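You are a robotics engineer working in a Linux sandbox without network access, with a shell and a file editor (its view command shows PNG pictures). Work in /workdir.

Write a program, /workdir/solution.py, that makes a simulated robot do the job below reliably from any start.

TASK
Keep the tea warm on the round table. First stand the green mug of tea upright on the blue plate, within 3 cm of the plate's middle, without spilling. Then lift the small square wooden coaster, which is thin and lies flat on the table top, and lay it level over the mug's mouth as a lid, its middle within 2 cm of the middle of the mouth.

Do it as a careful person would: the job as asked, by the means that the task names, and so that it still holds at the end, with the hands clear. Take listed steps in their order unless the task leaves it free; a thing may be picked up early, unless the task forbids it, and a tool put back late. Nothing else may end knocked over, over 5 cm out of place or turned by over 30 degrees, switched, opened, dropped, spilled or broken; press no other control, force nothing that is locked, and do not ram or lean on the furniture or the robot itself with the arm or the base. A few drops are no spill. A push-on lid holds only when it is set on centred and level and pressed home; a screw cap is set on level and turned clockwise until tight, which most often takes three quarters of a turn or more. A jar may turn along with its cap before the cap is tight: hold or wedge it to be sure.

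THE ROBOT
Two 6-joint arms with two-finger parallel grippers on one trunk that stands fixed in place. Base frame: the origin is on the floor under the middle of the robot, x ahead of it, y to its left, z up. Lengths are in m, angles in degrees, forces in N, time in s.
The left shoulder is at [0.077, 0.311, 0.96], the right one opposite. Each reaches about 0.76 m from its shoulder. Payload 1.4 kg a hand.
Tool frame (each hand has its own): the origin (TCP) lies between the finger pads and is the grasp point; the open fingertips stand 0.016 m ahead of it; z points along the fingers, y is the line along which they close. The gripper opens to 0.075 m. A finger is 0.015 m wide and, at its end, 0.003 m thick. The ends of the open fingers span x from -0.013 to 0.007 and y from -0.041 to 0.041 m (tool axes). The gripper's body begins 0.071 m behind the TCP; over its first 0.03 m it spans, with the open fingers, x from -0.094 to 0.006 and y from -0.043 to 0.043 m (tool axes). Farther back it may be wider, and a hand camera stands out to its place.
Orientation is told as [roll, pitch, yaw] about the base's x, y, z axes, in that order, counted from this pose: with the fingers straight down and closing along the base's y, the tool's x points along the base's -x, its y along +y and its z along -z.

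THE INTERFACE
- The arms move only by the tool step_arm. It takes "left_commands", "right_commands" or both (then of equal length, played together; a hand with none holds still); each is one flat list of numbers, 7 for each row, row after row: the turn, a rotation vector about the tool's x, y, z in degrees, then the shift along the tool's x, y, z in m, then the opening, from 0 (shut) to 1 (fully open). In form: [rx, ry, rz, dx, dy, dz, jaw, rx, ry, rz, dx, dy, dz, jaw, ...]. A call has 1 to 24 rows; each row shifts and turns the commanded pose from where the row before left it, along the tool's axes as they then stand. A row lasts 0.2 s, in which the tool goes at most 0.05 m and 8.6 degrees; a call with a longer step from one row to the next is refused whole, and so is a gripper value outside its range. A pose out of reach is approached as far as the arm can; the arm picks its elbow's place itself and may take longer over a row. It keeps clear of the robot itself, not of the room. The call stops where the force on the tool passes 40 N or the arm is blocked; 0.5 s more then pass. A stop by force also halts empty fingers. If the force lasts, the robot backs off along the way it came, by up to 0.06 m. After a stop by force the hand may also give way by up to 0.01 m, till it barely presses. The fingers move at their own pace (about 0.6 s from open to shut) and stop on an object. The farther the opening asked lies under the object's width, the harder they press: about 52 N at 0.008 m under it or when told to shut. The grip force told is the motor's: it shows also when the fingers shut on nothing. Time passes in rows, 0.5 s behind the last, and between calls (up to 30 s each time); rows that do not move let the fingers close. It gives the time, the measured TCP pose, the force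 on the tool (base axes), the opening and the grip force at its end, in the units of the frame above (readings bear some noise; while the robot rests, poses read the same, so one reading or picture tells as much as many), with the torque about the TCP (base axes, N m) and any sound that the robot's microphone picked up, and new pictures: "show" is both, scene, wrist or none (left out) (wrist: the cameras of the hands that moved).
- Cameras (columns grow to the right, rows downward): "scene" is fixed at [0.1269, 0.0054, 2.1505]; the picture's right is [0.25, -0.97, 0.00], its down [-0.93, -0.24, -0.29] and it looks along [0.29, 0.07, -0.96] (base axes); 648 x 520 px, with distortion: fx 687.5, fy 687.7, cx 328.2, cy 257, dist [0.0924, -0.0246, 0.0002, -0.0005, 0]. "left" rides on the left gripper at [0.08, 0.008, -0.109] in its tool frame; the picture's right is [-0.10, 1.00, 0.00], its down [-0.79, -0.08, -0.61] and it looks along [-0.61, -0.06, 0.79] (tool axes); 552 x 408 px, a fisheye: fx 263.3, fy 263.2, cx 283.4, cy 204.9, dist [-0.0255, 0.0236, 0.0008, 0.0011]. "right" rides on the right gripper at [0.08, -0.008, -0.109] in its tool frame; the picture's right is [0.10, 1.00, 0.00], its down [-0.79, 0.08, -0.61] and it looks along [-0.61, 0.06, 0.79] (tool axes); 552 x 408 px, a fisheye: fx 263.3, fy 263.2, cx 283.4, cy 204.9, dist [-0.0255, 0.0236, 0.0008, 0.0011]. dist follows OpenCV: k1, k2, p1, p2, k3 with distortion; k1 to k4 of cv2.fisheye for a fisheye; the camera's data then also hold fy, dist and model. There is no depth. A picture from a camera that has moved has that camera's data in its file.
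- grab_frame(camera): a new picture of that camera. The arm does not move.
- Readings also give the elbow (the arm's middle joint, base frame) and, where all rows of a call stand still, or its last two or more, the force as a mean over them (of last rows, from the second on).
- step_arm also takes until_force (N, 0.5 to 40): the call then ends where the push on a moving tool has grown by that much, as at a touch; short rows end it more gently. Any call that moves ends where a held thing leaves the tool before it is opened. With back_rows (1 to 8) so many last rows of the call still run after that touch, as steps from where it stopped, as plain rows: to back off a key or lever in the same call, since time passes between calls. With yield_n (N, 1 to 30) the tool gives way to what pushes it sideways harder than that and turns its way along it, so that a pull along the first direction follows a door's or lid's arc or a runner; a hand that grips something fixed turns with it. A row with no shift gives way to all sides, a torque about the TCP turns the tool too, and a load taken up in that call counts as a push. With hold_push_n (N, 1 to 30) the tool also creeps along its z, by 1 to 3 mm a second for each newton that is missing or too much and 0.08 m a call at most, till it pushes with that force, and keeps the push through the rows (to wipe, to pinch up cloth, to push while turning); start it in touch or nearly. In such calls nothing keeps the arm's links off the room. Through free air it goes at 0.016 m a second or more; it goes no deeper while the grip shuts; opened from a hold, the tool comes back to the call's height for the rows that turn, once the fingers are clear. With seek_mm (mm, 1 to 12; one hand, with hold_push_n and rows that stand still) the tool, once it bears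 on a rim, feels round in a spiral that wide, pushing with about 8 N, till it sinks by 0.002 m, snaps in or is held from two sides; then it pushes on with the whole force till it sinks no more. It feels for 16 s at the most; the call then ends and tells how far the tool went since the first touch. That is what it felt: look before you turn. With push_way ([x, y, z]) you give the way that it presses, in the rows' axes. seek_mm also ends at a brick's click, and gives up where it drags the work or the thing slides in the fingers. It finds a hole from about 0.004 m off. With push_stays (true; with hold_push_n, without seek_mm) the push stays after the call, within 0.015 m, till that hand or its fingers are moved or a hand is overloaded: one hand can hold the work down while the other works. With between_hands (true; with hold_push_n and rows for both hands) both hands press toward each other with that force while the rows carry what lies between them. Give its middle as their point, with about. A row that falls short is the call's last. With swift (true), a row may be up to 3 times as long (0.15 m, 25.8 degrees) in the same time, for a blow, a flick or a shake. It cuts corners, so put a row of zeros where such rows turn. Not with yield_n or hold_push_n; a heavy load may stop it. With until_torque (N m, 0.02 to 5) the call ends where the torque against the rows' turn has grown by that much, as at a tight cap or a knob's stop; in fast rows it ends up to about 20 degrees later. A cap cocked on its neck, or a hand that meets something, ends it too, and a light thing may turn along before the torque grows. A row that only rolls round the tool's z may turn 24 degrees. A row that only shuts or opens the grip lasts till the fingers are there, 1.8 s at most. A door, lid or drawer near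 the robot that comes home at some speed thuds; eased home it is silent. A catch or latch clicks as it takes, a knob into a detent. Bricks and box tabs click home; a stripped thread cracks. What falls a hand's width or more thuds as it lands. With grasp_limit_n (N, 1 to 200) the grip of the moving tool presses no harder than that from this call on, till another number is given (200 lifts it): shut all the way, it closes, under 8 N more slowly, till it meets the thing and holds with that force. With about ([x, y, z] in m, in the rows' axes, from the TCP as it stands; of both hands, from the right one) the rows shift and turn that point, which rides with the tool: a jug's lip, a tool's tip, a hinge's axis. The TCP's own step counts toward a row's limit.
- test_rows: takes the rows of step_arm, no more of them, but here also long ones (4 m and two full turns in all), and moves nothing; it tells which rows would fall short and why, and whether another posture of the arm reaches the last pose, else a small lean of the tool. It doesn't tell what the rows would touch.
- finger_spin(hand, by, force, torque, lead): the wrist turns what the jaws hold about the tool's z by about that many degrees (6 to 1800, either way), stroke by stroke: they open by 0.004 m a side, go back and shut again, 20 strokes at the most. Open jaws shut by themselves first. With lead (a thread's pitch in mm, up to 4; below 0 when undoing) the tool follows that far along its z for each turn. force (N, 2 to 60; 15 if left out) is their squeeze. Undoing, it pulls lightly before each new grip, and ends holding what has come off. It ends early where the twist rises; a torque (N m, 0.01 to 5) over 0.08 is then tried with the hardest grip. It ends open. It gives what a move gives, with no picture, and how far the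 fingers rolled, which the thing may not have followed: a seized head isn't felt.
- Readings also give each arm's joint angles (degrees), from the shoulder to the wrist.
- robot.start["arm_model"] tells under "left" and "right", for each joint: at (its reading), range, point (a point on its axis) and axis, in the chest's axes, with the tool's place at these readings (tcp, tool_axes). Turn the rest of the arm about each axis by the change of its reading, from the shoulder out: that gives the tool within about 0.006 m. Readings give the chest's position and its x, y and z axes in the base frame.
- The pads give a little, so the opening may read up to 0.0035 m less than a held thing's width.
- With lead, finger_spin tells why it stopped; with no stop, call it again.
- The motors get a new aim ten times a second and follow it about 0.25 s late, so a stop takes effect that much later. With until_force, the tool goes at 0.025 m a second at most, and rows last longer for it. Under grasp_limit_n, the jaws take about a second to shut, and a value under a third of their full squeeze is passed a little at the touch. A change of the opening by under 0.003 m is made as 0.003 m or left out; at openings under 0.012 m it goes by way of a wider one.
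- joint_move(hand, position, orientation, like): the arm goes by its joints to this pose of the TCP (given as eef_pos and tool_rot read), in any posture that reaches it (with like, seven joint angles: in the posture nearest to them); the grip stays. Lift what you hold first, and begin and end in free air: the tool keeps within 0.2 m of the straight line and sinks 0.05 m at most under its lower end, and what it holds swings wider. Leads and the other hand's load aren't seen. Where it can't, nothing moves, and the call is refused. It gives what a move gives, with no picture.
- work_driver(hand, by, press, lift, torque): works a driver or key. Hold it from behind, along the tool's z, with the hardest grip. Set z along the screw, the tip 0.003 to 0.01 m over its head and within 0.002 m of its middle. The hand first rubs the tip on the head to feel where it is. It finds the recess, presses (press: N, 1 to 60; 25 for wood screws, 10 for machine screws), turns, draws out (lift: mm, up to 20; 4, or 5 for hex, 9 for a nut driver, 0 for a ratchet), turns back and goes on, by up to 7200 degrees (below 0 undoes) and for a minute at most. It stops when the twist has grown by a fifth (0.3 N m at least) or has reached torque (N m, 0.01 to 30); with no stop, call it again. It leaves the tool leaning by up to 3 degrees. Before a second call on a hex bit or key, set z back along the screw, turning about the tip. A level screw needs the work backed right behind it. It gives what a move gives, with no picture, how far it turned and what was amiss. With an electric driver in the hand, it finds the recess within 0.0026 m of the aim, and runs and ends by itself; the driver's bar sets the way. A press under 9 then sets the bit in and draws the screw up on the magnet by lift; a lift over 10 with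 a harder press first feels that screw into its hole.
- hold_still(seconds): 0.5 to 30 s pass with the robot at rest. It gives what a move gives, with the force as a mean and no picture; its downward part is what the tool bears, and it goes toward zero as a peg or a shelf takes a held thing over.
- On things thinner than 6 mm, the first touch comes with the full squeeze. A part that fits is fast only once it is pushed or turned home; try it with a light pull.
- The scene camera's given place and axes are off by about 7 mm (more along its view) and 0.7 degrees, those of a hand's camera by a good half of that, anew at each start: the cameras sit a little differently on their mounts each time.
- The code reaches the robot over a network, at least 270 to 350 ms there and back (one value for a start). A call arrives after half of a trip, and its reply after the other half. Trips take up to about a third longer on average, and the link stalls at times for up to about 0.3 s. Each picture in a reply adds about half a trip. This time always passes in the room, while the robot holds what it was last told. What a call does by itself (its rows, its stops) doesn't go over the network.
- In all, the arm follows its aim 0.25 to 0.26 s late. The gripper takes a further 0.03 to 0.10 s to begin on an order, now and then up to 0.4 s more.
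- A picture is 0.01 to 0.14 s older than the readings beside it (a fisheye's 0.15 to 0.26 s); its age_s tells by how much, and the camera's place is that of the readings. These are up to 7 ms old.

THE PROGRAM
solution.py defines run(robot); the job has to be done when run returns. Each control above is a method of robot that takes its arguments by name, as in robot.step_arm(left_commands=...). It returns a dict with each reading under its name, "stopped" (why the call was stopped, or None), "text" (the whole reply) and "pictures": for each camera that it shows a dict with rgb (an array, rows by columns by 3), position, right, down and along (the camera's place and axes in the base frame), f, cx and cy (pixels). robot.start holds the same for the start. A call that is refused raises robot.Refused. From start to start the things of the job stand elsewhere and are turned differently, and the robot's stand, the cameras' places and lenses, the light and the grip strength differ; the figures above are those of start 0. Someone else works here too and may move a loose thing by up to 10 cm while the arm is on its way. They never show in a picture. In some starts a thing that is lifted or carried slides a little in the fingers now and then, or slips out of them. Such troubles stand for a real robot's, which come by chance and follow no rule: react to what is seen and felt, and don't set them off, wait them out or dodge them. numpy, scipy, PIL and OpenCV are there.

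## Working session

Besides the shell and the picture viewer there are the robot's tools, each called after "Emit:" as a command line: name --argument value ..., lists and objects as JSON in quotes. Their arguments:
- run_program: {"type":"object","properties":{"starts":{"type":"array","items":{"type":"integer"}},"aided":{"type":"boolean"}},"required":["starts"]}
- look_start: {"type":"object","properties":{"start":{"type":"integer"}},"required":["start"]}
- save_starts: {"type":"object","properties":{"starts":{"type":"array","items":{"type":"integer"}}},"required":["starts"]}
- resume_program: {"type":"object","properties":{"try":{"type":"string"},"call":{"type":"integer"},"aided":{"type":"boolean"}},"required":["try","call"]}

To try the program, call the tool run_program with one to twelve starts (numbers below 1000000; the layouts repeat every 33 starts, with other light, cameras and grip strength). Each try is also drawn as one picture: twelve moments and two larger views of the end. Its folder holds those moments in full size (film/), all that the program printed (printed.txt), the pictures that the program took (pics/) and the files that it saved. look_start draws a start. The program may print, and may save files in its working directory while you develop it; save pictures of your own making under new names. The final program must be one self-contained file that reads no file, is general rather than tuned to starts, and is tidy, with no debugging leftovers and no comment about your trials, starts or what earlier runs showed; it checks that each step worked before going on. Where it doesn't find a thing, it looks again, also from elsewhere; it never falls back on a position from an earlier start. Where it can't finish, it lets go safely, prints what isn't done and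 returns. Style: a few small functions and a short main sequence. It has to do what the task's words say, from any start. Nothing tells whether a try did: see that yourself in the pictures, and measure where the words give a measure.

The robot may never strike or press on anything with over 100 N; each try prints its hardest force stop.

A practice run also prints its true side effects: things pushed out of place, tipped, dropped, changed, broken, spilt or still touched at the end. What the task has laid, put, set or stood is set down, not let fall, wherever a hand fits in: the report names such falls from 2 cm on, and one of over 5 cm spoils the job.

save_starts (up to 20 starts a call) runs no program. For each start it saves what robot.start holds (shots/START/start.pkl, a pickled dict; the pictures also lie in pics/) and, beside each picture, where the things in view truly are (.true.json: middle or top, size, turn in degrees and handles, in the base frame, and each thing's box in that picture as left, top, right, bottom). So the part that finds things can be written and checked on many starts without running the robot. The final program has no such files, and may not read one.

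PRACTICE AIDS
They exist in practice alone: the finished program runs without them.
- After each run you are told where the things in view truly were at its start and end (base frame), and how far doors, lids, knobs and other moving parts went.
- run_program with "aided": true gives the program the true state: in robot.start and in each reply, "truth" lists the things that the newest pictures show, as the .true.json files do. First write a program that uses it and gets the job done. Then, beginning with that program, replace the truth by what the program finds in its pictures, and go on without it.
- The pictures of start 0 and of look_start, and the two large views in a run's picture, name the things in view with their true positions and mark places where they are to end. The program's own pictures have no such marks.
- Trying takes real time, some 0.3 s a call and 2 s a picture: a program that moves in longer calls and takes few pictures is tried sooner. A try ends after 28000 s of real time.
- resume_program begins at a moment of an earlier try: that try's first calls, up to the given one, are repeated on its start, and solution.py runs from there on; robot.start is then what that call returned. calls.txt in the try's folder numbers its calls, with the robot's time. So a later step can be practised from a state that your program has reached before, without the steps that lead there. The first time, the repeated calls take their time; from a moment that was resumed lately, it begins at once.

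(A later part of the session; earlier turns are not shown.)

```bash
cd /workdir; cut -c1-230 runs/039_start260/dev.txt | head -135
```

```text
  1 t3 l travel/drive/drive [ 459  221 1002] miss [-1  1  2] F [7.8, -1.5, 2.8] gap 0.0750 trim [0. 0. 0. 0. 0. 0.]  q [-11.2  28.  -26.2 164.   -1.1   3.6]
   CAL left [-2 -1  3] [ 0. -0.  0.] {'fingers': (np.float64(83.3172286355919), np.float64(88.64991987691133))}
  3 t8 r travel/drive/drive [ 460 -220 1002] miss [0 0 2] F [-5.3, -0.8, -3.7] gap 0.0750 trim [0. 0. 0. 0. 0. 0.]  q [ 11.4  28.1 -26.4 164.    0.8  -3.4]
   CAL right [ 2  1 -6] [-0.  -0.1  0. ] {'fingers': (np.float64(79.3567631778358), np.float64(86.25687806077545))}
  5 t12 l travel/drive/drive [ 330  430 1032] miss [0 1 2] F [-0.5, -2.1, -2.3] gap 0.0750 trim [0. 0. 0. 0. 0. 0.]  q [ 33.5  -6.3  10.2 155.3 -25.   48.9]
  6 t15 r travel/drive/drive [ 330 -431 1030] miss [ 0 -1  0] F [1.9, -1.7, 2.6] gap 0.0750 trim [0. 0. 0. 0. 0. 0.]  q [-33.5  -6.4  10.6 155.   24.6 -48.6]
SURVEY {'table': ([1056, -65, 780], 0), 'plate': ([640, -102, 780], 0), 'mug': ([609, 193, 780], -90), 'coaster': ([684, -332, 780], -1)} inset 131 t294/398 p70/70 m25/28 c40/41
TRUTH {'green mug': ([0.613, 0.167, 0.826], -90.0, 0), 'waffle plate': ([0.644, -0.11, 0.786], -71.0, None), 'wooden coaster': ([0.689, -0.34, 0.783], -1.0, 0)}
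  8 t19 l travel/drive/drive [581 229 973] miss [ 0 -1  5] F [-5.7, 1.3, -2.1] gap 0.0400 trim [0. 0. 0. 0. 0. 0.]  q [ -8.1  37.7 -30.9 140.3   1.6  -2.2]
   look 009_left mug err [-5 11 -6] [-0.4  2.1  2.5] chg [-5 11 -6] miss [-5 10  0] [-0.3  1.2  2.1] t154/268 p72/72 m107/134 c27/27|t154/268 p72/72 m108/134 c27/27  
 10 t23 l travel/drive/drive [589 232 944] miss [0 3 4] F [-4.5, 0.4, -1.6] gap 0.0400 trim [0. 0. 0. 0. 0. 0.]  q [ -8.8  39.6 -28.  134.2   1.6  -1.2]
   look 011_left mug err [-5 12 -6] [-0.4  2.2  2.6] chg [ 0  1 -1] miss [0 3 3] [ 0.1 -0.1  0.7] t137/221 p66/66 m109/141 c26/25|t137/221 p66/66 m107/141 c26/25  
 12 t26 l move/drive/drive [597 231 909] miss [-1  2  0] F [-10.5, 1.0, -2.0] gap 0.0400 trim [0. 0. 0. 0. 0. 0.]  q [ -8.8  42.1 -24.5 128.1   1.2  -0.7]
   look 013_left mug err [-5 12 -5] [-0.4  2.2  2.6] chg [0 0 1] miss [-1  1 -1] [0.1 0.  0. ] t135/197 p60/59 m99/134 c22/23|t135/197 p60/59 m99/134 c22/23  
 14 t29 l move/drive/drive [612 227 860] miss [0 0 2] F [-1.3, 0.2, 1.8] gap 0.0400 trim [-0.1  0.1 -0.2  0.1  0.  -0. ]  q [ -9.   48.1 -23.3 120.9   1.4  -0.8]
   look 015_left mug err [-5 12 -6] [-0.4  2.3  2.5] chg [0 0 0] miss [0 0 2] [ 0. -0. -0.] t134/173 p49/48 m83/114 c15/16|t134/173 p49/48 m82/114 c15/16  
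 16 t32 l pinch/pinch/open [613 229 859] miss [1 1 2] F [4.2, 0.0, 3.1] gap 0.0071 trim [-0.1  0.3 -0.3  0.2 -0.  -0. ]  q [ -8.9  48.1 -23.2 120.7   1.7  -0.7]
 17 t34 l pinch/pinch/relax [613 229 860] miss [0 1 1] F [4.6, -0.8, 2.1] gap 0.0071 trim [0. 0. 0. 0. 0. 0.]  q [ -8.9  48.1 -23.4 120.8   1.8  -0.6]
 18 t35 l move/drive/drive [614 229 862] miss [1 1 3] F [11.0, -1.7, -0.7] gap 0.0071 trim [0. 0. 0. 0. 0. 0.]  q [ -8.9  47.9 -23.3 120.6   1.7  -0.6]
NOTE dip 57 gap 0.0071
 19 t36 l move_mug/drive/drive [613 231 869] miss [-1  1  0] F [-8.8, 0.5, -6.1] gap 0.0071 trim [0. 0. 0. 0. 0. 0.]  q [ -8.7  48.1 -25.6 123.6   1.6  -0.6]
   look 020_left plate err [-6  7 -8] [-0.2  2.5  2.7] chg [-2 -5 -2] miss [-3 -4 -2] [0.6 0.3 0.2] t141/173 p50/49 c15/16|t134/169 p49/49 c15/16|m75/97|m75/97|m35/103|m57/106|m31/64|m32/64 held [608 188 788] tilt [ 0.8 -0.1] grip
 21 t39 l move/drive/drive [614 232 868] miss [ 0 -1 -2] F [1.9, -1.2, -5.8] gap 0.0071 trim [ 0.   0.1 -0.1 -0.1 -0.2 -0. ]  q [ -8.   48.  -25.7 123.2   1.    0.1]
   look 022_left plate err [-9  5 -9] [-0.2  2.4  3. ] chg [-3 -1 -1] miss [-2 -2 -3] [-0.   0.4  0.4] t115/162 p48/48 c14/16|t118/163 p48/48 c14/16|m71/97|m72/97|m29/100|m55/106|m31/64|m32/64 held [609 192 789] tilt [0.3 0.2] gri
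 23 t43 l move_mug/drive/drive [564  88 869] miss [-1  0 -2] F [-11.6, 5.8, -5.1] gap 0.0071 trim [ 0.1 -0.2  0.2 -0.3 -0.2  0. ]  q [-23.1  46.  -22.7 122.5  -1.1   5.1]
   look 024_left plate err [-7 13 -8] [0.8 2.5 3.1] chg [2 8 1] miss [ 1  7 -1] [1.2 0.4 0. ] t175/215 p20/21 c23/23|t175/214 p20/21 c23/24|m72/97|m73/97|m39/106|m58/106|m30/64|m30/64 held [551  62 791] tilt [ 0.4 -1.4] grip [ 41 
 25 t46 l move/drive/drive [566  89 870] miss [ 1  1 -1] F [0.1, 0.5, -5.5] gap 0.0071 trim [ 0.1 -0.3  0.2 -0.4 -0.2  0. ]  q [-23.4  45.6 -21.4 120.6  -1.8   4.4]
   look 026_left plate err [ -7  14 -10] [0.9 2.6 3. ] chg [ 0  1 -2] miss [ 1  2 -2] [ 0.1 -0.1 -0.1] t175/210 p18/18 c21/21|t175/210 p18/18 c21/21|m71/97|m72/97|m31/103|m56/106|m30/64|m32/64 held [552  56 789] tilt [-0.2 -0.2] g
 27 t50 l move/drive/drive [567  91 860] miss [1 1 1] F [1.7, -0.7, -2.2] gap 0.0071 trim [ 0.  -0.3  0.1 -0.2 -0.2 -0. ]  q [-23.3  45.7 -19.7 118.4  -1.8   4.6]
 28 t51 l move/drive/drive [565  92 857] miss [-1  1 -2] F [-4.6, 2.3, -1.7] gap 0.0071 trim [ 0.  -0.3  0.1 -0.2 -0.2 -0. ]  q [-23.3  46.1 -19.8 118.9  -1.7   4.6]
   look 029_left plate err [-6 14 -7] [0.8 2.4 3. ] chg [0 0 3] miss [-1  1  0] [ 0.2  0.  -0. ] t169/204 p21/21 c18/23|t168/204 p21/21 c18/23|m67/97|m67/97|m29/103|m54/106|m28/64|m29/64 held [551  57 781] tilt [-0.2 -0.3] grip [ 
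 30 t54 l set_down/let_go/relax [566  92 860] miss [0 1 0] F [2.8, -0.6, 0.5] gap 0.0071 trim [0. 0. 0. 0. 0. 0.]  q [-23.3  46.  -19.9 118.9  -1.7   4.7]
 31 t56 l set_down/let_go/open [565  91 859] miss [0 0 0] F [0.5, 0.0, 0.5] gap 0.0400 trim [0. 0. 0. 0. 0. 0.]  q [-23.4  46.  -19.8 118.9  -1.5   4.6]
 32 t58 l move/drive/drive [549  99 925] miss [0 0 1] F [5.0, -2.4, -1.7] gap 0.0400 trim [0. 0. 0. 0. 0. 0.]  q [-23.4  38.6 -21.9 128.   -1.6   4.7]
 33 t62 l travel/drive/drive [ 332  431 1034] miss [2 1 4] F [1.2, -0.8, 0.3] gap 0.0400 trim [0. 0. 0. 0. 0. 0.]  q [ 31.6  -7.2   9.7 155.2 -27.2  49.4]
SURVEY {'table': ([1056, -65, 780], 0), 'plate': ([640, -102, 780], 0), 'mug': ([553, 58, 780], -108), 'coaster': ([684, -332, 780], -1)} inset 131 m24/28 p70/70 m24/28 c41/41
TRUTH {'green mug': ([0.552, 0.034, 0.826], -108.0, 0), 'waffle plate': ([0.644, -0.11, 0.786], -71.0, None), 'wooden coaster': ([0.689, -0.34, 0.783], -1.0, 0)}
 35 t67 r travel/drive/drive [542   9 968] miss [1 0 6] F [8.6, 4.9, 3.1] gap 0.0400 trim [0. 0. 0. 0. 0. 0.]  q [ 32.7  42.3 -33.9 130.9  -0.3   0.3]
   look 036_right mug err [  0  -3 -14] [-3.8  2.3  2. ] chg [  0  -3 -14] miss [ 1 -3 -9] [-3.5  1.8  2.3] t96/141 p67/66 m93/134 c0/0|t95/140 p67/66 m98/135 c0/0  
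 37 t71 r travel/drive/drive [512  71 946] miss [1 1 7] F [-6.2, -5.8, -3.1] gap 0.0400 trim [0. 0. 0. 0. 0. 0.]  q [ 39.8  46.4 -38.9 131.5  -1.8   4.5]
   look 038_right mug err [  3  -5 -16] [-4.3  1.9  2. ] chg [ 3 -2 -2] miss [ 4 -2  5] [-0.  -1.2  0.2] t84/100 p51/51 m107/133 c0/0|t84/100 p51/51 m112/133 c0/0  
 39 t74 r move/drive/drive [518  74 904] miss [-1 -2 -3] F [-0.7, 0.1, -1.1] gap 0.0400 trim [0. 0. 0. 0. 0. 0.]  q [ 39.9  49.8 -36.7 127.4  -1.3   5. ]
   look 040_right mug err [  4  -7 -14] [-4.2  2.   2. ] chg [ 0 -1  1] miss [-1 -3 -2] [-0.5  0.5  0. ] t82/93 p55/54 m98/133 c0/0|t82/93 p55/54 m96/133 c0/0  
 41 t77 r move/drive/drive [534  86 859] miss [1 0 2] F [-9.8, -8.5, -0.3] gap 0.0400 trim [ 0.  -0.  -0.1 -0.1 -0.   0.1]  q [ 39.9  55.9 -36.9 120.5  -1.4   5.2]
   look 042_right mug err [  3  -8 -14] [-4.2  2.1  2.1] chg [ 0 -1  0] miss [ 1 -1  2] [ 0.3 -0.2  0. ] t79/81 p38/36 m75/115 c0/0|t79/81 p38/36 m75/115 c0/0  
 43 t81 r pinch/pinch/open [535  86 861] miss [2 0 4] F [4.7, 3.0, 3.0] gap 0.0071 trim [ 0.1  0.  -0.1 -0.  -0.   0.1]  q [ 39.9  56.3 -37.9 121.   -1.7   5.1]
 44 t82 r pinch/pinch/relax [535  85 861] miss [ 0 -1  0] F [-4.0, -3.9, -0.5] gap 0.0071 trim [0. 0. 0. 0. 0. 0.]  q [ 39.9  56.2 -37.9 121.   -1.8   5.1]
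 45 t83 r move/drive/drive [536  85 864] miss [ 1 -1  3] F [7.0, 4.6, -3.0] gap 0.0071 trim [0. 0. 0. 0. 0. 0.]  q [ 39.9  56.1 -38.1 121.1  -1.9   5. ]
NOTE dip 53 gap 0.0071
 46 t84 r move_mug/drive/drive [537  86 868] miss [ 0  0 -1] F [-9.6, -9.0, -5.9] gap 0.0071 trim [0. 0. 0. 0. 0. 0.]  q [ 39.8  57.2 -41.5 124.   -1.4   5. ]
   look 047_right plate err [ -1  -8 -16] [-4.   2.2  2.2] chg [-4  0 -1] miss [-5  0 -2] [0.2 0.  0.3] t79/81 p34/34 c0/0|t79/81 p35/34 c0/0|m75/100|m75/100|m51/101|m48/108|m27/66|m28/66 held [554  57 788] tilt [-0.9 -0.8] grip [
 49 t91 r move_mug/drive/drive [602  -3 918] miss [0 0 0] F [4.4, 2.4, 2.5] gap 0.0000 trim [0. 0. 0. 0. 0. 0.]  q [ 29.3  54.9 -46.8 127.7   0.3  -0.5]
Setback: the mug has left the fingers
 50 t92 r withdraw/let_go/relax [602  -3 918] miss [0 0 0] F [4.1, 2.0, 1.4] gap 0.0000 trim [0. 0. 0. 0. 0. 0.]  q [ 29.3  54.9 -46.8 127.7   0.3  -0.5]
 51 t94 r move/drive/drive [586 -15 996] miss [ 1  1 15] F [7.7, 4.9, 2.7] gap 0.0000 trim [0. 0. 0. 0. 0. 0.]  q [ 29.1  50.1 -55.2 139.    0.4  -0.6]
 52 t98 r travel/drive/drive [ 330 -431 1032] miss [ 0 -1  2] F [0.4, -0.4, 2.0] gap 0.0000 trim [0. 0. 0. 0. 0. 0.]  q [-34.4  -7.2   8.4 156.7  28.6 -45.6]
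SURVEY {'table': ([1056, -65, 780], 0), 'plate': ([649, -116, 780], 0), 'mug': ([587, 24, 780], -114), 'coaster': ([684, -332, 780], -1)} inset 131 m25/28 p60/61 m25/28 c41/41
TRUTH {'green mug': ([0.584, 0.001, 0.826], -115.0, 0), 'waffle plate': ([0.653, -0.124, 0.786], -73.0, None), 'wooden coaster': ([0.689, -0.34, 0.783], -1.0, 0)}
 54 t104 r travel/drive/drive [536  28 969] miss [-1  1  5] F [-5.8, -4.5, -2.1] gap 0.0400 trim [0. 0. 0. 0. 0. 0.]  q [ 34.   44.5 -40.6 133.5   4.8  -2.5]
   look 055_right table err [ -1  -4 -16] [-3.9  2.1  2.5] chg [0 4 0] miss [-1  6  5] [ 0.6 -0.3  0.5] t105/174 p43/42 m100/119 c0/0|t105/174 p43/42 m102/119 c0/0  
NOTE lean [587  24 780] [0. 0.] 100/118 102/118 19/118 19/117 true tilt 0
   look 056_right mug err [  2  -4 -16] [-3.8  2.1  2.3] chg [2 0 0] miss [1 6 5] [ 0.7 -0.3  0.3] t106/172 p43/42 m104/119 c0/0|t107/173 p43/42 m103/119 c0/0  
 57 t109 r travel/drive/drive [545  36 942] miss [ 0 -1  5] F [-5.9, -4.1, -2.3] gap 0.0400 trim [0. 0. 0. 0. 0. 0.]  q [ 34.7  46.  -37.2 128.9   0.9   1.6]
   look 058_right mug err [  2  -5 -15] [-4.   2.1  2.1] chg [ 1 -2  1] miss [ 1 -3  6] [-0.  -0.4  0.2] t96/118 p45/44 m104/134 c0/0|t97/118 p45/44 m105/133 c0/0  
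 59 t112 r move/drive/drive [554  41 907] miss [ 0 -2  0] F [5.0, 2.4, 1.7] gap 0.0400 trim [0. 0. 0. 0. 0. 0.]  q [ 34.8  49.5 -35.4 123.8   0.8   2. ]
   look 060_right mug err [  2  -6 -14] [-3.9  2.3  2. ] chg [ 0 -1  1] miss [ 0 -3  1] [-0.   0.1 -0.2] t93/111 p42/42 m97/135 c0/0|t93/111 p42/42 m97/135 c0/0  
 61 t116 r move/drive/drive [567  53 858] miss [0 0 2] F [-9.0, -6.6, -1.1] gap 0.0400 trim [ 0.   0.1 -0.1  0.   0.   0. ]  q [ 35.1  56.3 -36.3 117.7   0.7   2. ]
   look 062_right mug err [  2  -7 -14] [-3.8  2.3  2. ] chg [-1 -1  0] miss [-1 -1  1] [ 0.3 -0.1 -0. ] t85/95 p42/41 m79/113 c0/0|t85/95 p42/41 m80/113 c0/0  
 63 t119 r pinch/pinch/open [567  54 860] miss [0 1 3] F [-6.0, -3.9, -0.3] gap 0.0067 trim [ 0.1  0.2 -0.3  0.1  0.   0. ]  q [ 35.1  56.4 -36.9 117.9   0.9   2.3]
 64 t120 r pinch/pinch/relax [568  53 860] miss [0 0 0] F [-0.6, -1.1, -1.1] gap 0.0067 trim [0. 0. 0. 0. 0. 0.]  q [ 35.   56.5 -37.1 118.    1.    2.3]
 65 t122 r move/drive/drive [568  55 863] miss [0 1 3] F [9.8, 7.3, -3.6] gap 0.0067 trim [0. 0. 0. 0. 0. 0.]  q [ 35.1  56.3 -37.1 118.    0.9   2.2]
NOTE dip 51 gap 0.0067
 66 t123 r move_mug/drive/drive [564  72 883] miss [2 3 6] F [-12.1, -10.6, -5.7] gap 0.0067 trim [0. 0. 0. 0. 0. 0.]  q [ 39.8  63.7 -56.8 132.4 -10.5  -0.8]
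   look 067_right plate err [ -3 -10 -16] [-4.2  2.6  2.4] chg [-4 -3 -2] miss [-5 -1  4] [ 0.4 -0.1  0.7] t90/98 p37/36 c0/0|t92/100 p37/37 c0/0|m71/98|m71/98|m44/112|m43/112|m40/66|m37/66 held [584  25 813] tilt [-5.8  9.8] grip
 68 t126 r move/drive/drive [564  71 884] miss [0 1 7] F [-23.5, -19.3, -2.2] gap 0.0064 trim [-0.   0.4 -0.4  0.6 -0.1 -0. ]  q [ 39.5  69.2 -68.3 138.7  -9.9  -0. ]
   look 069_right plate err [ -9 -13 -18] [-4.1  2.6  2.3] chg [-7 -3 -2] miss [-16  -8 -19] [-1.2  1.8 -0.1] t85/94 p42/39 c0/0|t84/93 p41/38 c0/0|m73/99|m73/99|m41/111|m42/111|m35/66|m35/66 held [571  16 790] tilt [-3.3 12. ] gr
 70 t130 r move/drive/drive [548  61 859] miss [-16  -9 -20] F [9.5, 9.5, 0.0] gap 0.0064 trim [-0.   2.1 -3.   2.6 -0.1 -0.1]  q [ 39.2  69.3 -65.1 139.4  -8.4   0.2]
   look 071_right plate err [-11 -14 -18] [-4.1  2.6  2.5] chg [-2 -1  0] miss [-18 -10 -19] [-1.1  1.9  0.2] t84/93 p43/40 c0/0|t83/92 p43/40 c0/0|m70/99|m70/99|m43/111|m42/111|m38/66|m39/66 held [568  16 789] tilt [-2.5 10.8] gr
 72 t132 r move/drive/drive [543  60 857] miss [-21 -10 -21] F [2.9, 1.7, -2.7] gap 0.0064 trim [-0.1  3.  -3.   3.  -0.2 -0.2]  q [ 39.4  68.6 -63.3 138.9  -8.5   0.2]
   look 073_right plate err [-10 -14 -16] [-3.9  2.5  2.5] chg [1 0 2] miss [-19 -10 -19] [-1.   2.1  0.3] t83/91 p41/40 c0/0|t83/92 p42/40 c0/0|m71/99|m71/99|m41/112|m41/112|m36/66|m39/66 held [567  16 789] tilt [-2.3 10.9] grip 
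 74 t135 r move/drive/drive [545  59 858] miss [-19 -11 -19] F [-5.9, -3.0, -2.9] gap 0.0064 trim [-0.3  3.  -3.   3.  -0.4 -0.3]  q [ 39.2  68.6 -63.3 138.9  -8.5   0.2]
   look 075_right plate err [-10 -13 -16] [-3.9  2.5  2.6] chg [0 1 0] miss [-19 -10 -19] [-0.9  2.2  0.3] t83/93 p42/40 c0/0|t83/93 p42/40 c0/0|m70/99|m70/99|m41/111|m42/111|m38/66|m38/66 held [567  16 789] tilt [-2.3 10.9] grip 
 76 t138 r move/drive/drive [546  60 859] miss [-18 -10 -19] F [-3.0, -2.5, -1.6] gap 0.0064 trim [-0.3  3.  -3.   3.  -0.7 -0.4]  q [ 39.2  68.6 -63.4 138.9  -8.5   0.2]
   look 077_right plate err [-10 -12 -16] [-3.9  2.5  2.6] chg [0 0 0] miss [-19 -10 -19] [-1.   2.1  0.3] t83/92 p42/40 c0/0|t83/92 p42/40 c0/0|m70/99|m69/99|m43/111|m41/112|m36/66|m37/66 held [567  16 789] tilt [-2.3 11. ] grip 
 78 t141 r move/drive/drive [545  61 859] miss [0 1 2] F [-7.8, -6.4, -3.7] gap 0.0064 trim [-0.4  3.  -3.   3.  -1.  -0.5]  q [ 39.2  68.6 -63.4 138.9  -8.4   0.2]
 79 t142 r move/drive/drive [543  59 856] miss [-3 -1 -1] F [-5.7, -4.4, 1.0] gap 0.0064 trim [-0.4  3.  -3.   3.  -1.  -0.5]  q [ 39.2  67.7 -61.3 138.2  -8.3   0.3]
   look 080_right plate err [ -7 -11 -13] [-4.   2.2  2.5] chg [3 1 2] miss [0 0 2] [-0.3  0.3 -0. ] t81/90 p40/40 c0/0|t83/92 p43/40 c0/0|m71/99|m70/99|m43/111|m44/112|m35/66|m38/66 held [567  16 790] tilt [-2.1 11.2] grip [ 48 -
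 81 t145 r set_down/let_go/relax [542  62 859] miss [-3  2  0] F [9.5, 7.2, 4.3] gap 0.0064 trim [0. 0. 0. 0. 0. 0.]  q [ 39.5  66.5 -59.  137.1  -8.    0.5]
 82 t147 r set_down/let_go/open [539  58 852] miss [-6 -2 -7] F [5.1, 4.5, 0.9] gap 0.0405 trim [0. 0. 0. 0. 0. 0.]  q [ 39.4  66.5 -57.9 137.4  -8.1   0.5]
 83 t149 r move/drive/drive [527  56 926] miss [-2  4  2] F [1.2, 0.9, 0.9] gap 0.0405 trim [0. 0. 0. 0. 0. 0.]  q [ 39.9  61.7 -64.8 146.9  -7.7   1.1]
 84 t154 r travel/drive/drive [ 334 -433 1035] miss [ 4 -3  5] F [0.9, -0.5, 2.7] gap 0.0405 trim [0. 0. 0. 0. 0. 0.]  q [-32.7  -5.1   6.  156.8  27.5 -44.5]
SURVEY {'table': ([1056, -65, 780], 0), 'plate': ([649, -116, 780], 0), 'mug': ([567, 19, 780], -120), 'coaster': ([684, -332, 780], -1)} inset 131 m24/28 p64/66 m24/28 c41/41
TRUTH {'green mug': ([0.562, -0.003, 0.826], -119.0, 0), 'waffle plate': ([0.653, -0.124, 0.786], -73.0, None), 'wooden coaster': ([0.689, -0.34, 0.783], -1.0, 0)}
 86 t159 r travel/drive/drive [510  28 958] miss [-6  2 -5] F [-2.1, -2.6, -1.5] gap 0.0405 trim [0. 0. 0. 0. 0. 0.]  q [ 36.1  39.  -27.9 125.9   0.3   4.5]
   look 087_right table err [ -1  -4 -16] [-4.2  2.   2.5] chg [ 7  7 -2] miss [ 1  9 -7] [0.2 1.4 0.4] t96/123 p57/54 m93/123 c0/0|t97/123 p56/54 m96/123 c0/0  
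NOTE lean [567  19 780] [0. 0.] 93/124 93/125 32/124 29/124 true tilt 0
   look 088_right mug err [  2  -4 -15] [-4.2  2.   2.2] chg [3 0 0] miss [ 4 10 -6] [0.2 1.3 0.2] t96/124 p56/54 m99/122 c0/0|t96/125 p56/54 m97/122 c0/0  
 89 t165 r travel/drive/drive [518  36 933] miss [-7  4 -4] F [4.8, 3.2, 1.1] gap 0.0405 trim [0. 0. 0. 0. 0. 0.]  q [ 36.1  40.4 -26.2 124.6   0.8   4.3]
   look 090_right mug err [  1  -4 -14] [-4.   2.1  2.2] chg [-1  0  1] miss [-7  4 -3] [0.6 1.5 0.4] t91/110 p55/54 m105/139 c0/0|t92/111 p55/54 m104/139 c0/0  
 91 t168 r move/drive/drive [527  41 899] miss [-7  3 -7] F [-0.5, -0.1, 1.8] gap 0.0405 trim [0. 0. 0. 0. 0. 0.]  q [ 36.   44.1 -24.5 119.4   0.9   4.1]
   look 092_right mug err [  1  -5 -13] [-3.9  2.2  2.1] chg [ 0 -1  1] miss [-7  2 -6] [0.4 1.7 0.4] t91/105 p52/52 m96/130 c0/0|t91/106 p52/52 m96/130 c0/0  
 93 t170 r move/drive/drive [530  39 904] miss [-4  1 -3] F [-4.3, -3.7, -1.3] gap 0.0405 trim [-0.1 -0.1 -0.4 -0.  -0.5 -0.2]  q [ 36.   44.  -24.8 119.3   0.    4. ]
   look 094_right mug err [  1  -4 -14] [-3.9  2.3  2.1] chg [ 0  1 -1] miss [-4  2 -4] [0.3 1.  0. ] t89/106 p53/52 m97/132 c0/0|t89/106 p53/52 m97/132 c0/0  
 95 t174 r move/drive/drive [543  50 854] miss [-5  2 -3] F [-2.9, -3.4, 0.8] gap 0.0405 trim [-0.1 -0.  -0.6 -0.  -0.7 -0.4]  q [ 36.1  50.6 -25.3 113.   -0.1   3.9]
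   look 096_right mug err [  1  -6 -14] [-3.8  2.4  2.2] chg [ 0 -2  1] miss [-5  1 -2] [0.2 0.7 0.2] t77/93 p43/42 m79/108 c0/0|t76/92 p43/42 m79/108 c0/0  
 97 t176 r move/drive/drive [545  48 855] miss [-3  0 -2] F [-5.5, -4.7, 0.3] gap 0.0405 trim [-0.3  0.  -0.9 -0.  -0.8 -0.6]  q [ 36.   50.7 -25.5 112.9  -0.2   3.6]
   look 098_right mug err [  1  -5 -14] [-3.9  2.3  2.2] chg [0 1 0] miss [-3  1 -2] [0.2 0.4 0.3] t78/91 p43/43 m79/109 c0/0|t78/91 p43/43 m79/109 c0/0  
 99 t180 r pinch/pinch/open [545  49 855] miss [-2  1 -1] F [-1.4, 0.1, 0.5] gap 0.0078 trim [-0.3  0.1 -1.1  0.  -1.  -0.6]  q [ 36.1  51.1 -26.5 113.8  -0.6   3.8]
100 t181 r pinch/pinch/relax [544  52 856] miss [-2  3  0] F [6.0, 3.9, 3.5] gap 0.0078 trim [0. 0. 0. 0. 0. 0.]  q [ 36.3  51.2 -26.7 113.9  -0.3   4.2]
101 t182 r move/drive/drive [544  51 857] miss [-1  2  2] F [-0.3, -0.5, -1.3] gap 0.0078 trim [0. 0. 0. 0. 0. 0.]  q [ 36.2  50.9 -26.4 113.7  -0.5   4.1]
NOTE dip 52 gap 0.0078
102 t184 r move_mug/drive/drive [529  64 865] miss [ -9   3 -11] F [-0.8, -0.3, -4.0] gap 0.0078 trim [0. 0. 0. 0. 0. 0.]  q [ 40.5  51.5 -29.9 118.7  -8.7   2.8]
   look 103_right plate err [  0  -7 -14] [-4.2  2.7  2.2] chg [-1 -2 -1] miss [-10   2 -11] [0.1 2.5 0.3] t71/84 p42/42 c0/0|t71/83 p42/42 c0/0|m71/96|m71/96|m39/107|m40/107|m40/64|m42/64 held [551  23 797] tilt [-4.7  6.7] grip 
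104 t186 r move/drive/drive [536  65 868] miss [-3  3 -3] F [-9.7, -7.6, -4.3] gap 0.0078 trim [-0.1 -0.1 -0.5  0.  -0.5 -0.5]  q [ 40.   54.9 -37.7 123.9  -7.7   2.6]
   look 105_right plate err [ -2  -6 -14] [-4.2  2.7  2.5] chg [-2  1  0] miss [-5  4 -3] [0.3 0.7 0.7] t70/83 p39/39 c0/0|t70/83 p39/39 c0/0|m75/96|m74/96|m38/107|m41/107|m39/65|m39/65 held [557  26 801] tilt [-4.1  6.8] grip [ 4
106 t189 r move/drive/drive [537  61 870] miss [-2  0 -2] F [-9.3, -5.9, -5.7] gap 0.0078 trim [-0.2 -0.3 -0.4 -0.1 -0.8 -0.6]  q [ 39.5  54.9 -38.  124.4  -7.7   2.6]
   look 107_right plate err [ -2  -6 -15] [-4.2  2.7  2.5] chg [0 1 0] miss [-2  1 -2] [0.1 0.5 0.2] t77/88 p42/41 c0/0|t76/88 p41/41 c0/0|m74/96|m74/96|m40/107|m41/107|m39/65|m39/65 held [560  22 802] tilt [-3.9  6.8] grip [ 45 -
108 t194 r move_mug/drive/drive [637 -85 865] miss [-1 -2 -6] F [-16.5, -4.9, -5.1] gap 0.0071 trim [-0.2 -0.2 -0.6 -0.1 -1.  -0.6]  q [ 19.5  60.5 -47.5 127.8   5.1  -0.1]
   look 109_right plate err [ -6  -1 -14] [-2.8  3.3  2.2] chg [-5  4  0] miss [-5  2 -5] [ 1.   0.7 -0.6] t142/146 p48/48 c19/19|t140/146 p48/48 c19/19|m76/97|m76/97|m74/97|m47/105|m30/64|m28/64 held [ 647 -112  792] tilt [-1.9 -
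110 t197 r move/drive/drive [645 -80 889] miss [ 7  4 18] F [-13.4, -4.1, -2.4] gap 0.0071 trim [-0.2 -0.1 -1.2  0.3 -0.9 -0.5]  q [ 19.3  66.3 -63.7 137.    5.1  -1.4]
   look 111_right plate err [-32  -8 -52] [-4.6  8.7  2.3] chg [-25  -7 -38] miss [-12  -1  -8] [-0.  -0.1  0.4] t12/160 p2/40 c0/7|t142/153 p51/51 c23/23|m76/97|m76/97|m40/107|m40/107|m36/64|m37/64 held [ 638 -117  790] tilt [-0.
112 t200 r move/drive/drive [612 -89 829] miss [-25  -6 -42] F [-10.0, -1.6, -6.6] gap 0.0071 trim [-0.3  1.3 -3.   2.1 -0.8 -0.4]  q [ 19.2  66.7 -60.7 136.4   5.3  -0.9]
   look 113_right plate err [-17  -3 -17] [-2.7  3.3  2.3] chg [15  5 35] miss [-9  0 -1] [ 0.8 -1.4  0.1] t9/168 p2/69 c1/25|t145/153 p47/47 c21/21|m76/97|m76/97|m44/107|m43/107|m34/65|m33/65 held [ 642 -115  797] tilt [-1.4 -0.8
114 t204 r move/drive/drive [627 -84 864] miss [-11   0  -8] F [-11.6, -3.4, 1.0] gap 0.0071 trim [-0.3  3.  -3.   3.  -0.9 -0.5]  q [ 19.3  67.1 -61.6 137.1   5.4  -1.1]
   look 115_right plate err [-15  -3 -13] [-2.6  3.   2.4] chg [2 0 5] miss [-11  -1  -8] [ 0.3 -0.3  0.2] t142/152 p50/50 c23/22|t143/152 p50/50 c23/22|m76/97|m76/97|m42/106|m40/107|m38/64|m38/64 held [ 639 -117  789] tilt [-0.4 
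116 t206 r move/drive/drive [626 -84 863] miss [-12  -1  -9] F [-5.3, -1.2, 2.3] gap 0.0071 trim [-0.4  3.  -3.   3.  -1.  -0.5]  q [ 19.3  67.3 -61.  137.2   5.3  -1.1]
   look 117_right plate err [-15  -3 -12] [-2.6  3.   2.4] chg [1 0 0] miss [-11  -1  -8] [ 0.2 -0.3  0.3] t143/153 p50/50 c23/22|t143/153 p50/49 c23/22|m76/97|m76/97|m41/107|m39/107|m37/64|m38/64 held [ 639 -117  790] tilt [-0.3 
118 t209 r move/drive/drive [626 -84 863] miss [-11  -1  -9] F [9.7, 3.6, 4.3] gap 0.0071 trim [-0.5  3.  -3.   3.  -1.  -0.5]  q [ 19.2  67.3 -60.9 137.2   5.3  -1.1]
   look 119_right plate err [-15  -3 -12] [-2.6  3.   2.4] chg [0 0 0] miss [-11  -1  -8] [ 0.2 -0.2  0.3] t142/153 p50/49 c23/22|t142/153 p50/49 c23/22|m76/97|m76/97|m40/107|m40/107|m36/64|m36/65 held [ 639 -117  790] tilt [-0.3 
120 t212 r move/drive/drive [624 -84 857] miss [-3 -1 -3] F [11.8, 4.5, 4.9] gap 0.0071 trim [-0.6  3.  -3.   3.  -1.  -0.6]  q [ 19.3  66.3 -57.8 135.4   5.3  -1.1]
121 t214 r move/drive/drive [625 -82 862] miss [-1  1  2] F [-11.9, -4.3, 6.7] gap 0.0071 trim [-0.6  3.  -3.   3.  -1.  -0.6]  q [ 19.4  64.9 -55.5 133.4   5.3  -0.9]
   look 122_right plate err [-10  -2  -9] [-2.6  2.7  2.3] chg [5 1 3] miss [3 1 3] [ 0.1 -0.5 -0. ] t145/151 p50/49 c22/21|t145/152 p50/49 c22/21|m76/97|m76/97|m40/107|m42/107|m36/64|m37/64 held [ 643 -115  789] tilt [-0.8 -0.4] 
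123 t217 r set_down/let_go/relax [626 -80 864] miss [-4  3  1] F [9.1, 2.4, 8.0] gap 0.0071 trim [0. 0. 0. 0. 0. 0.]  q [ 19.7  62.8 -51.2 131.2   5.4  -0.7]
124 t219 r set_down/let_go/open [621 -80 856] miss [-8  3 -7] F [-1.2, -0.9, 2.1] gap 0.0400 trim [0. 0. 0. 0. 0. 0.]  q [ 19.7  62.9 -50.  131.1   5.9  -0.7]
125 t221 r move/drive/drive [603 -88 908] miss [-10   4 -19] F [-4.9, -0.4, -2.0] gap 0.0400 trim [0. 0. 0. 0. 0. 0.]  q [ 19.4  58.8 -54.8 142.    6.4  -0.8]
```

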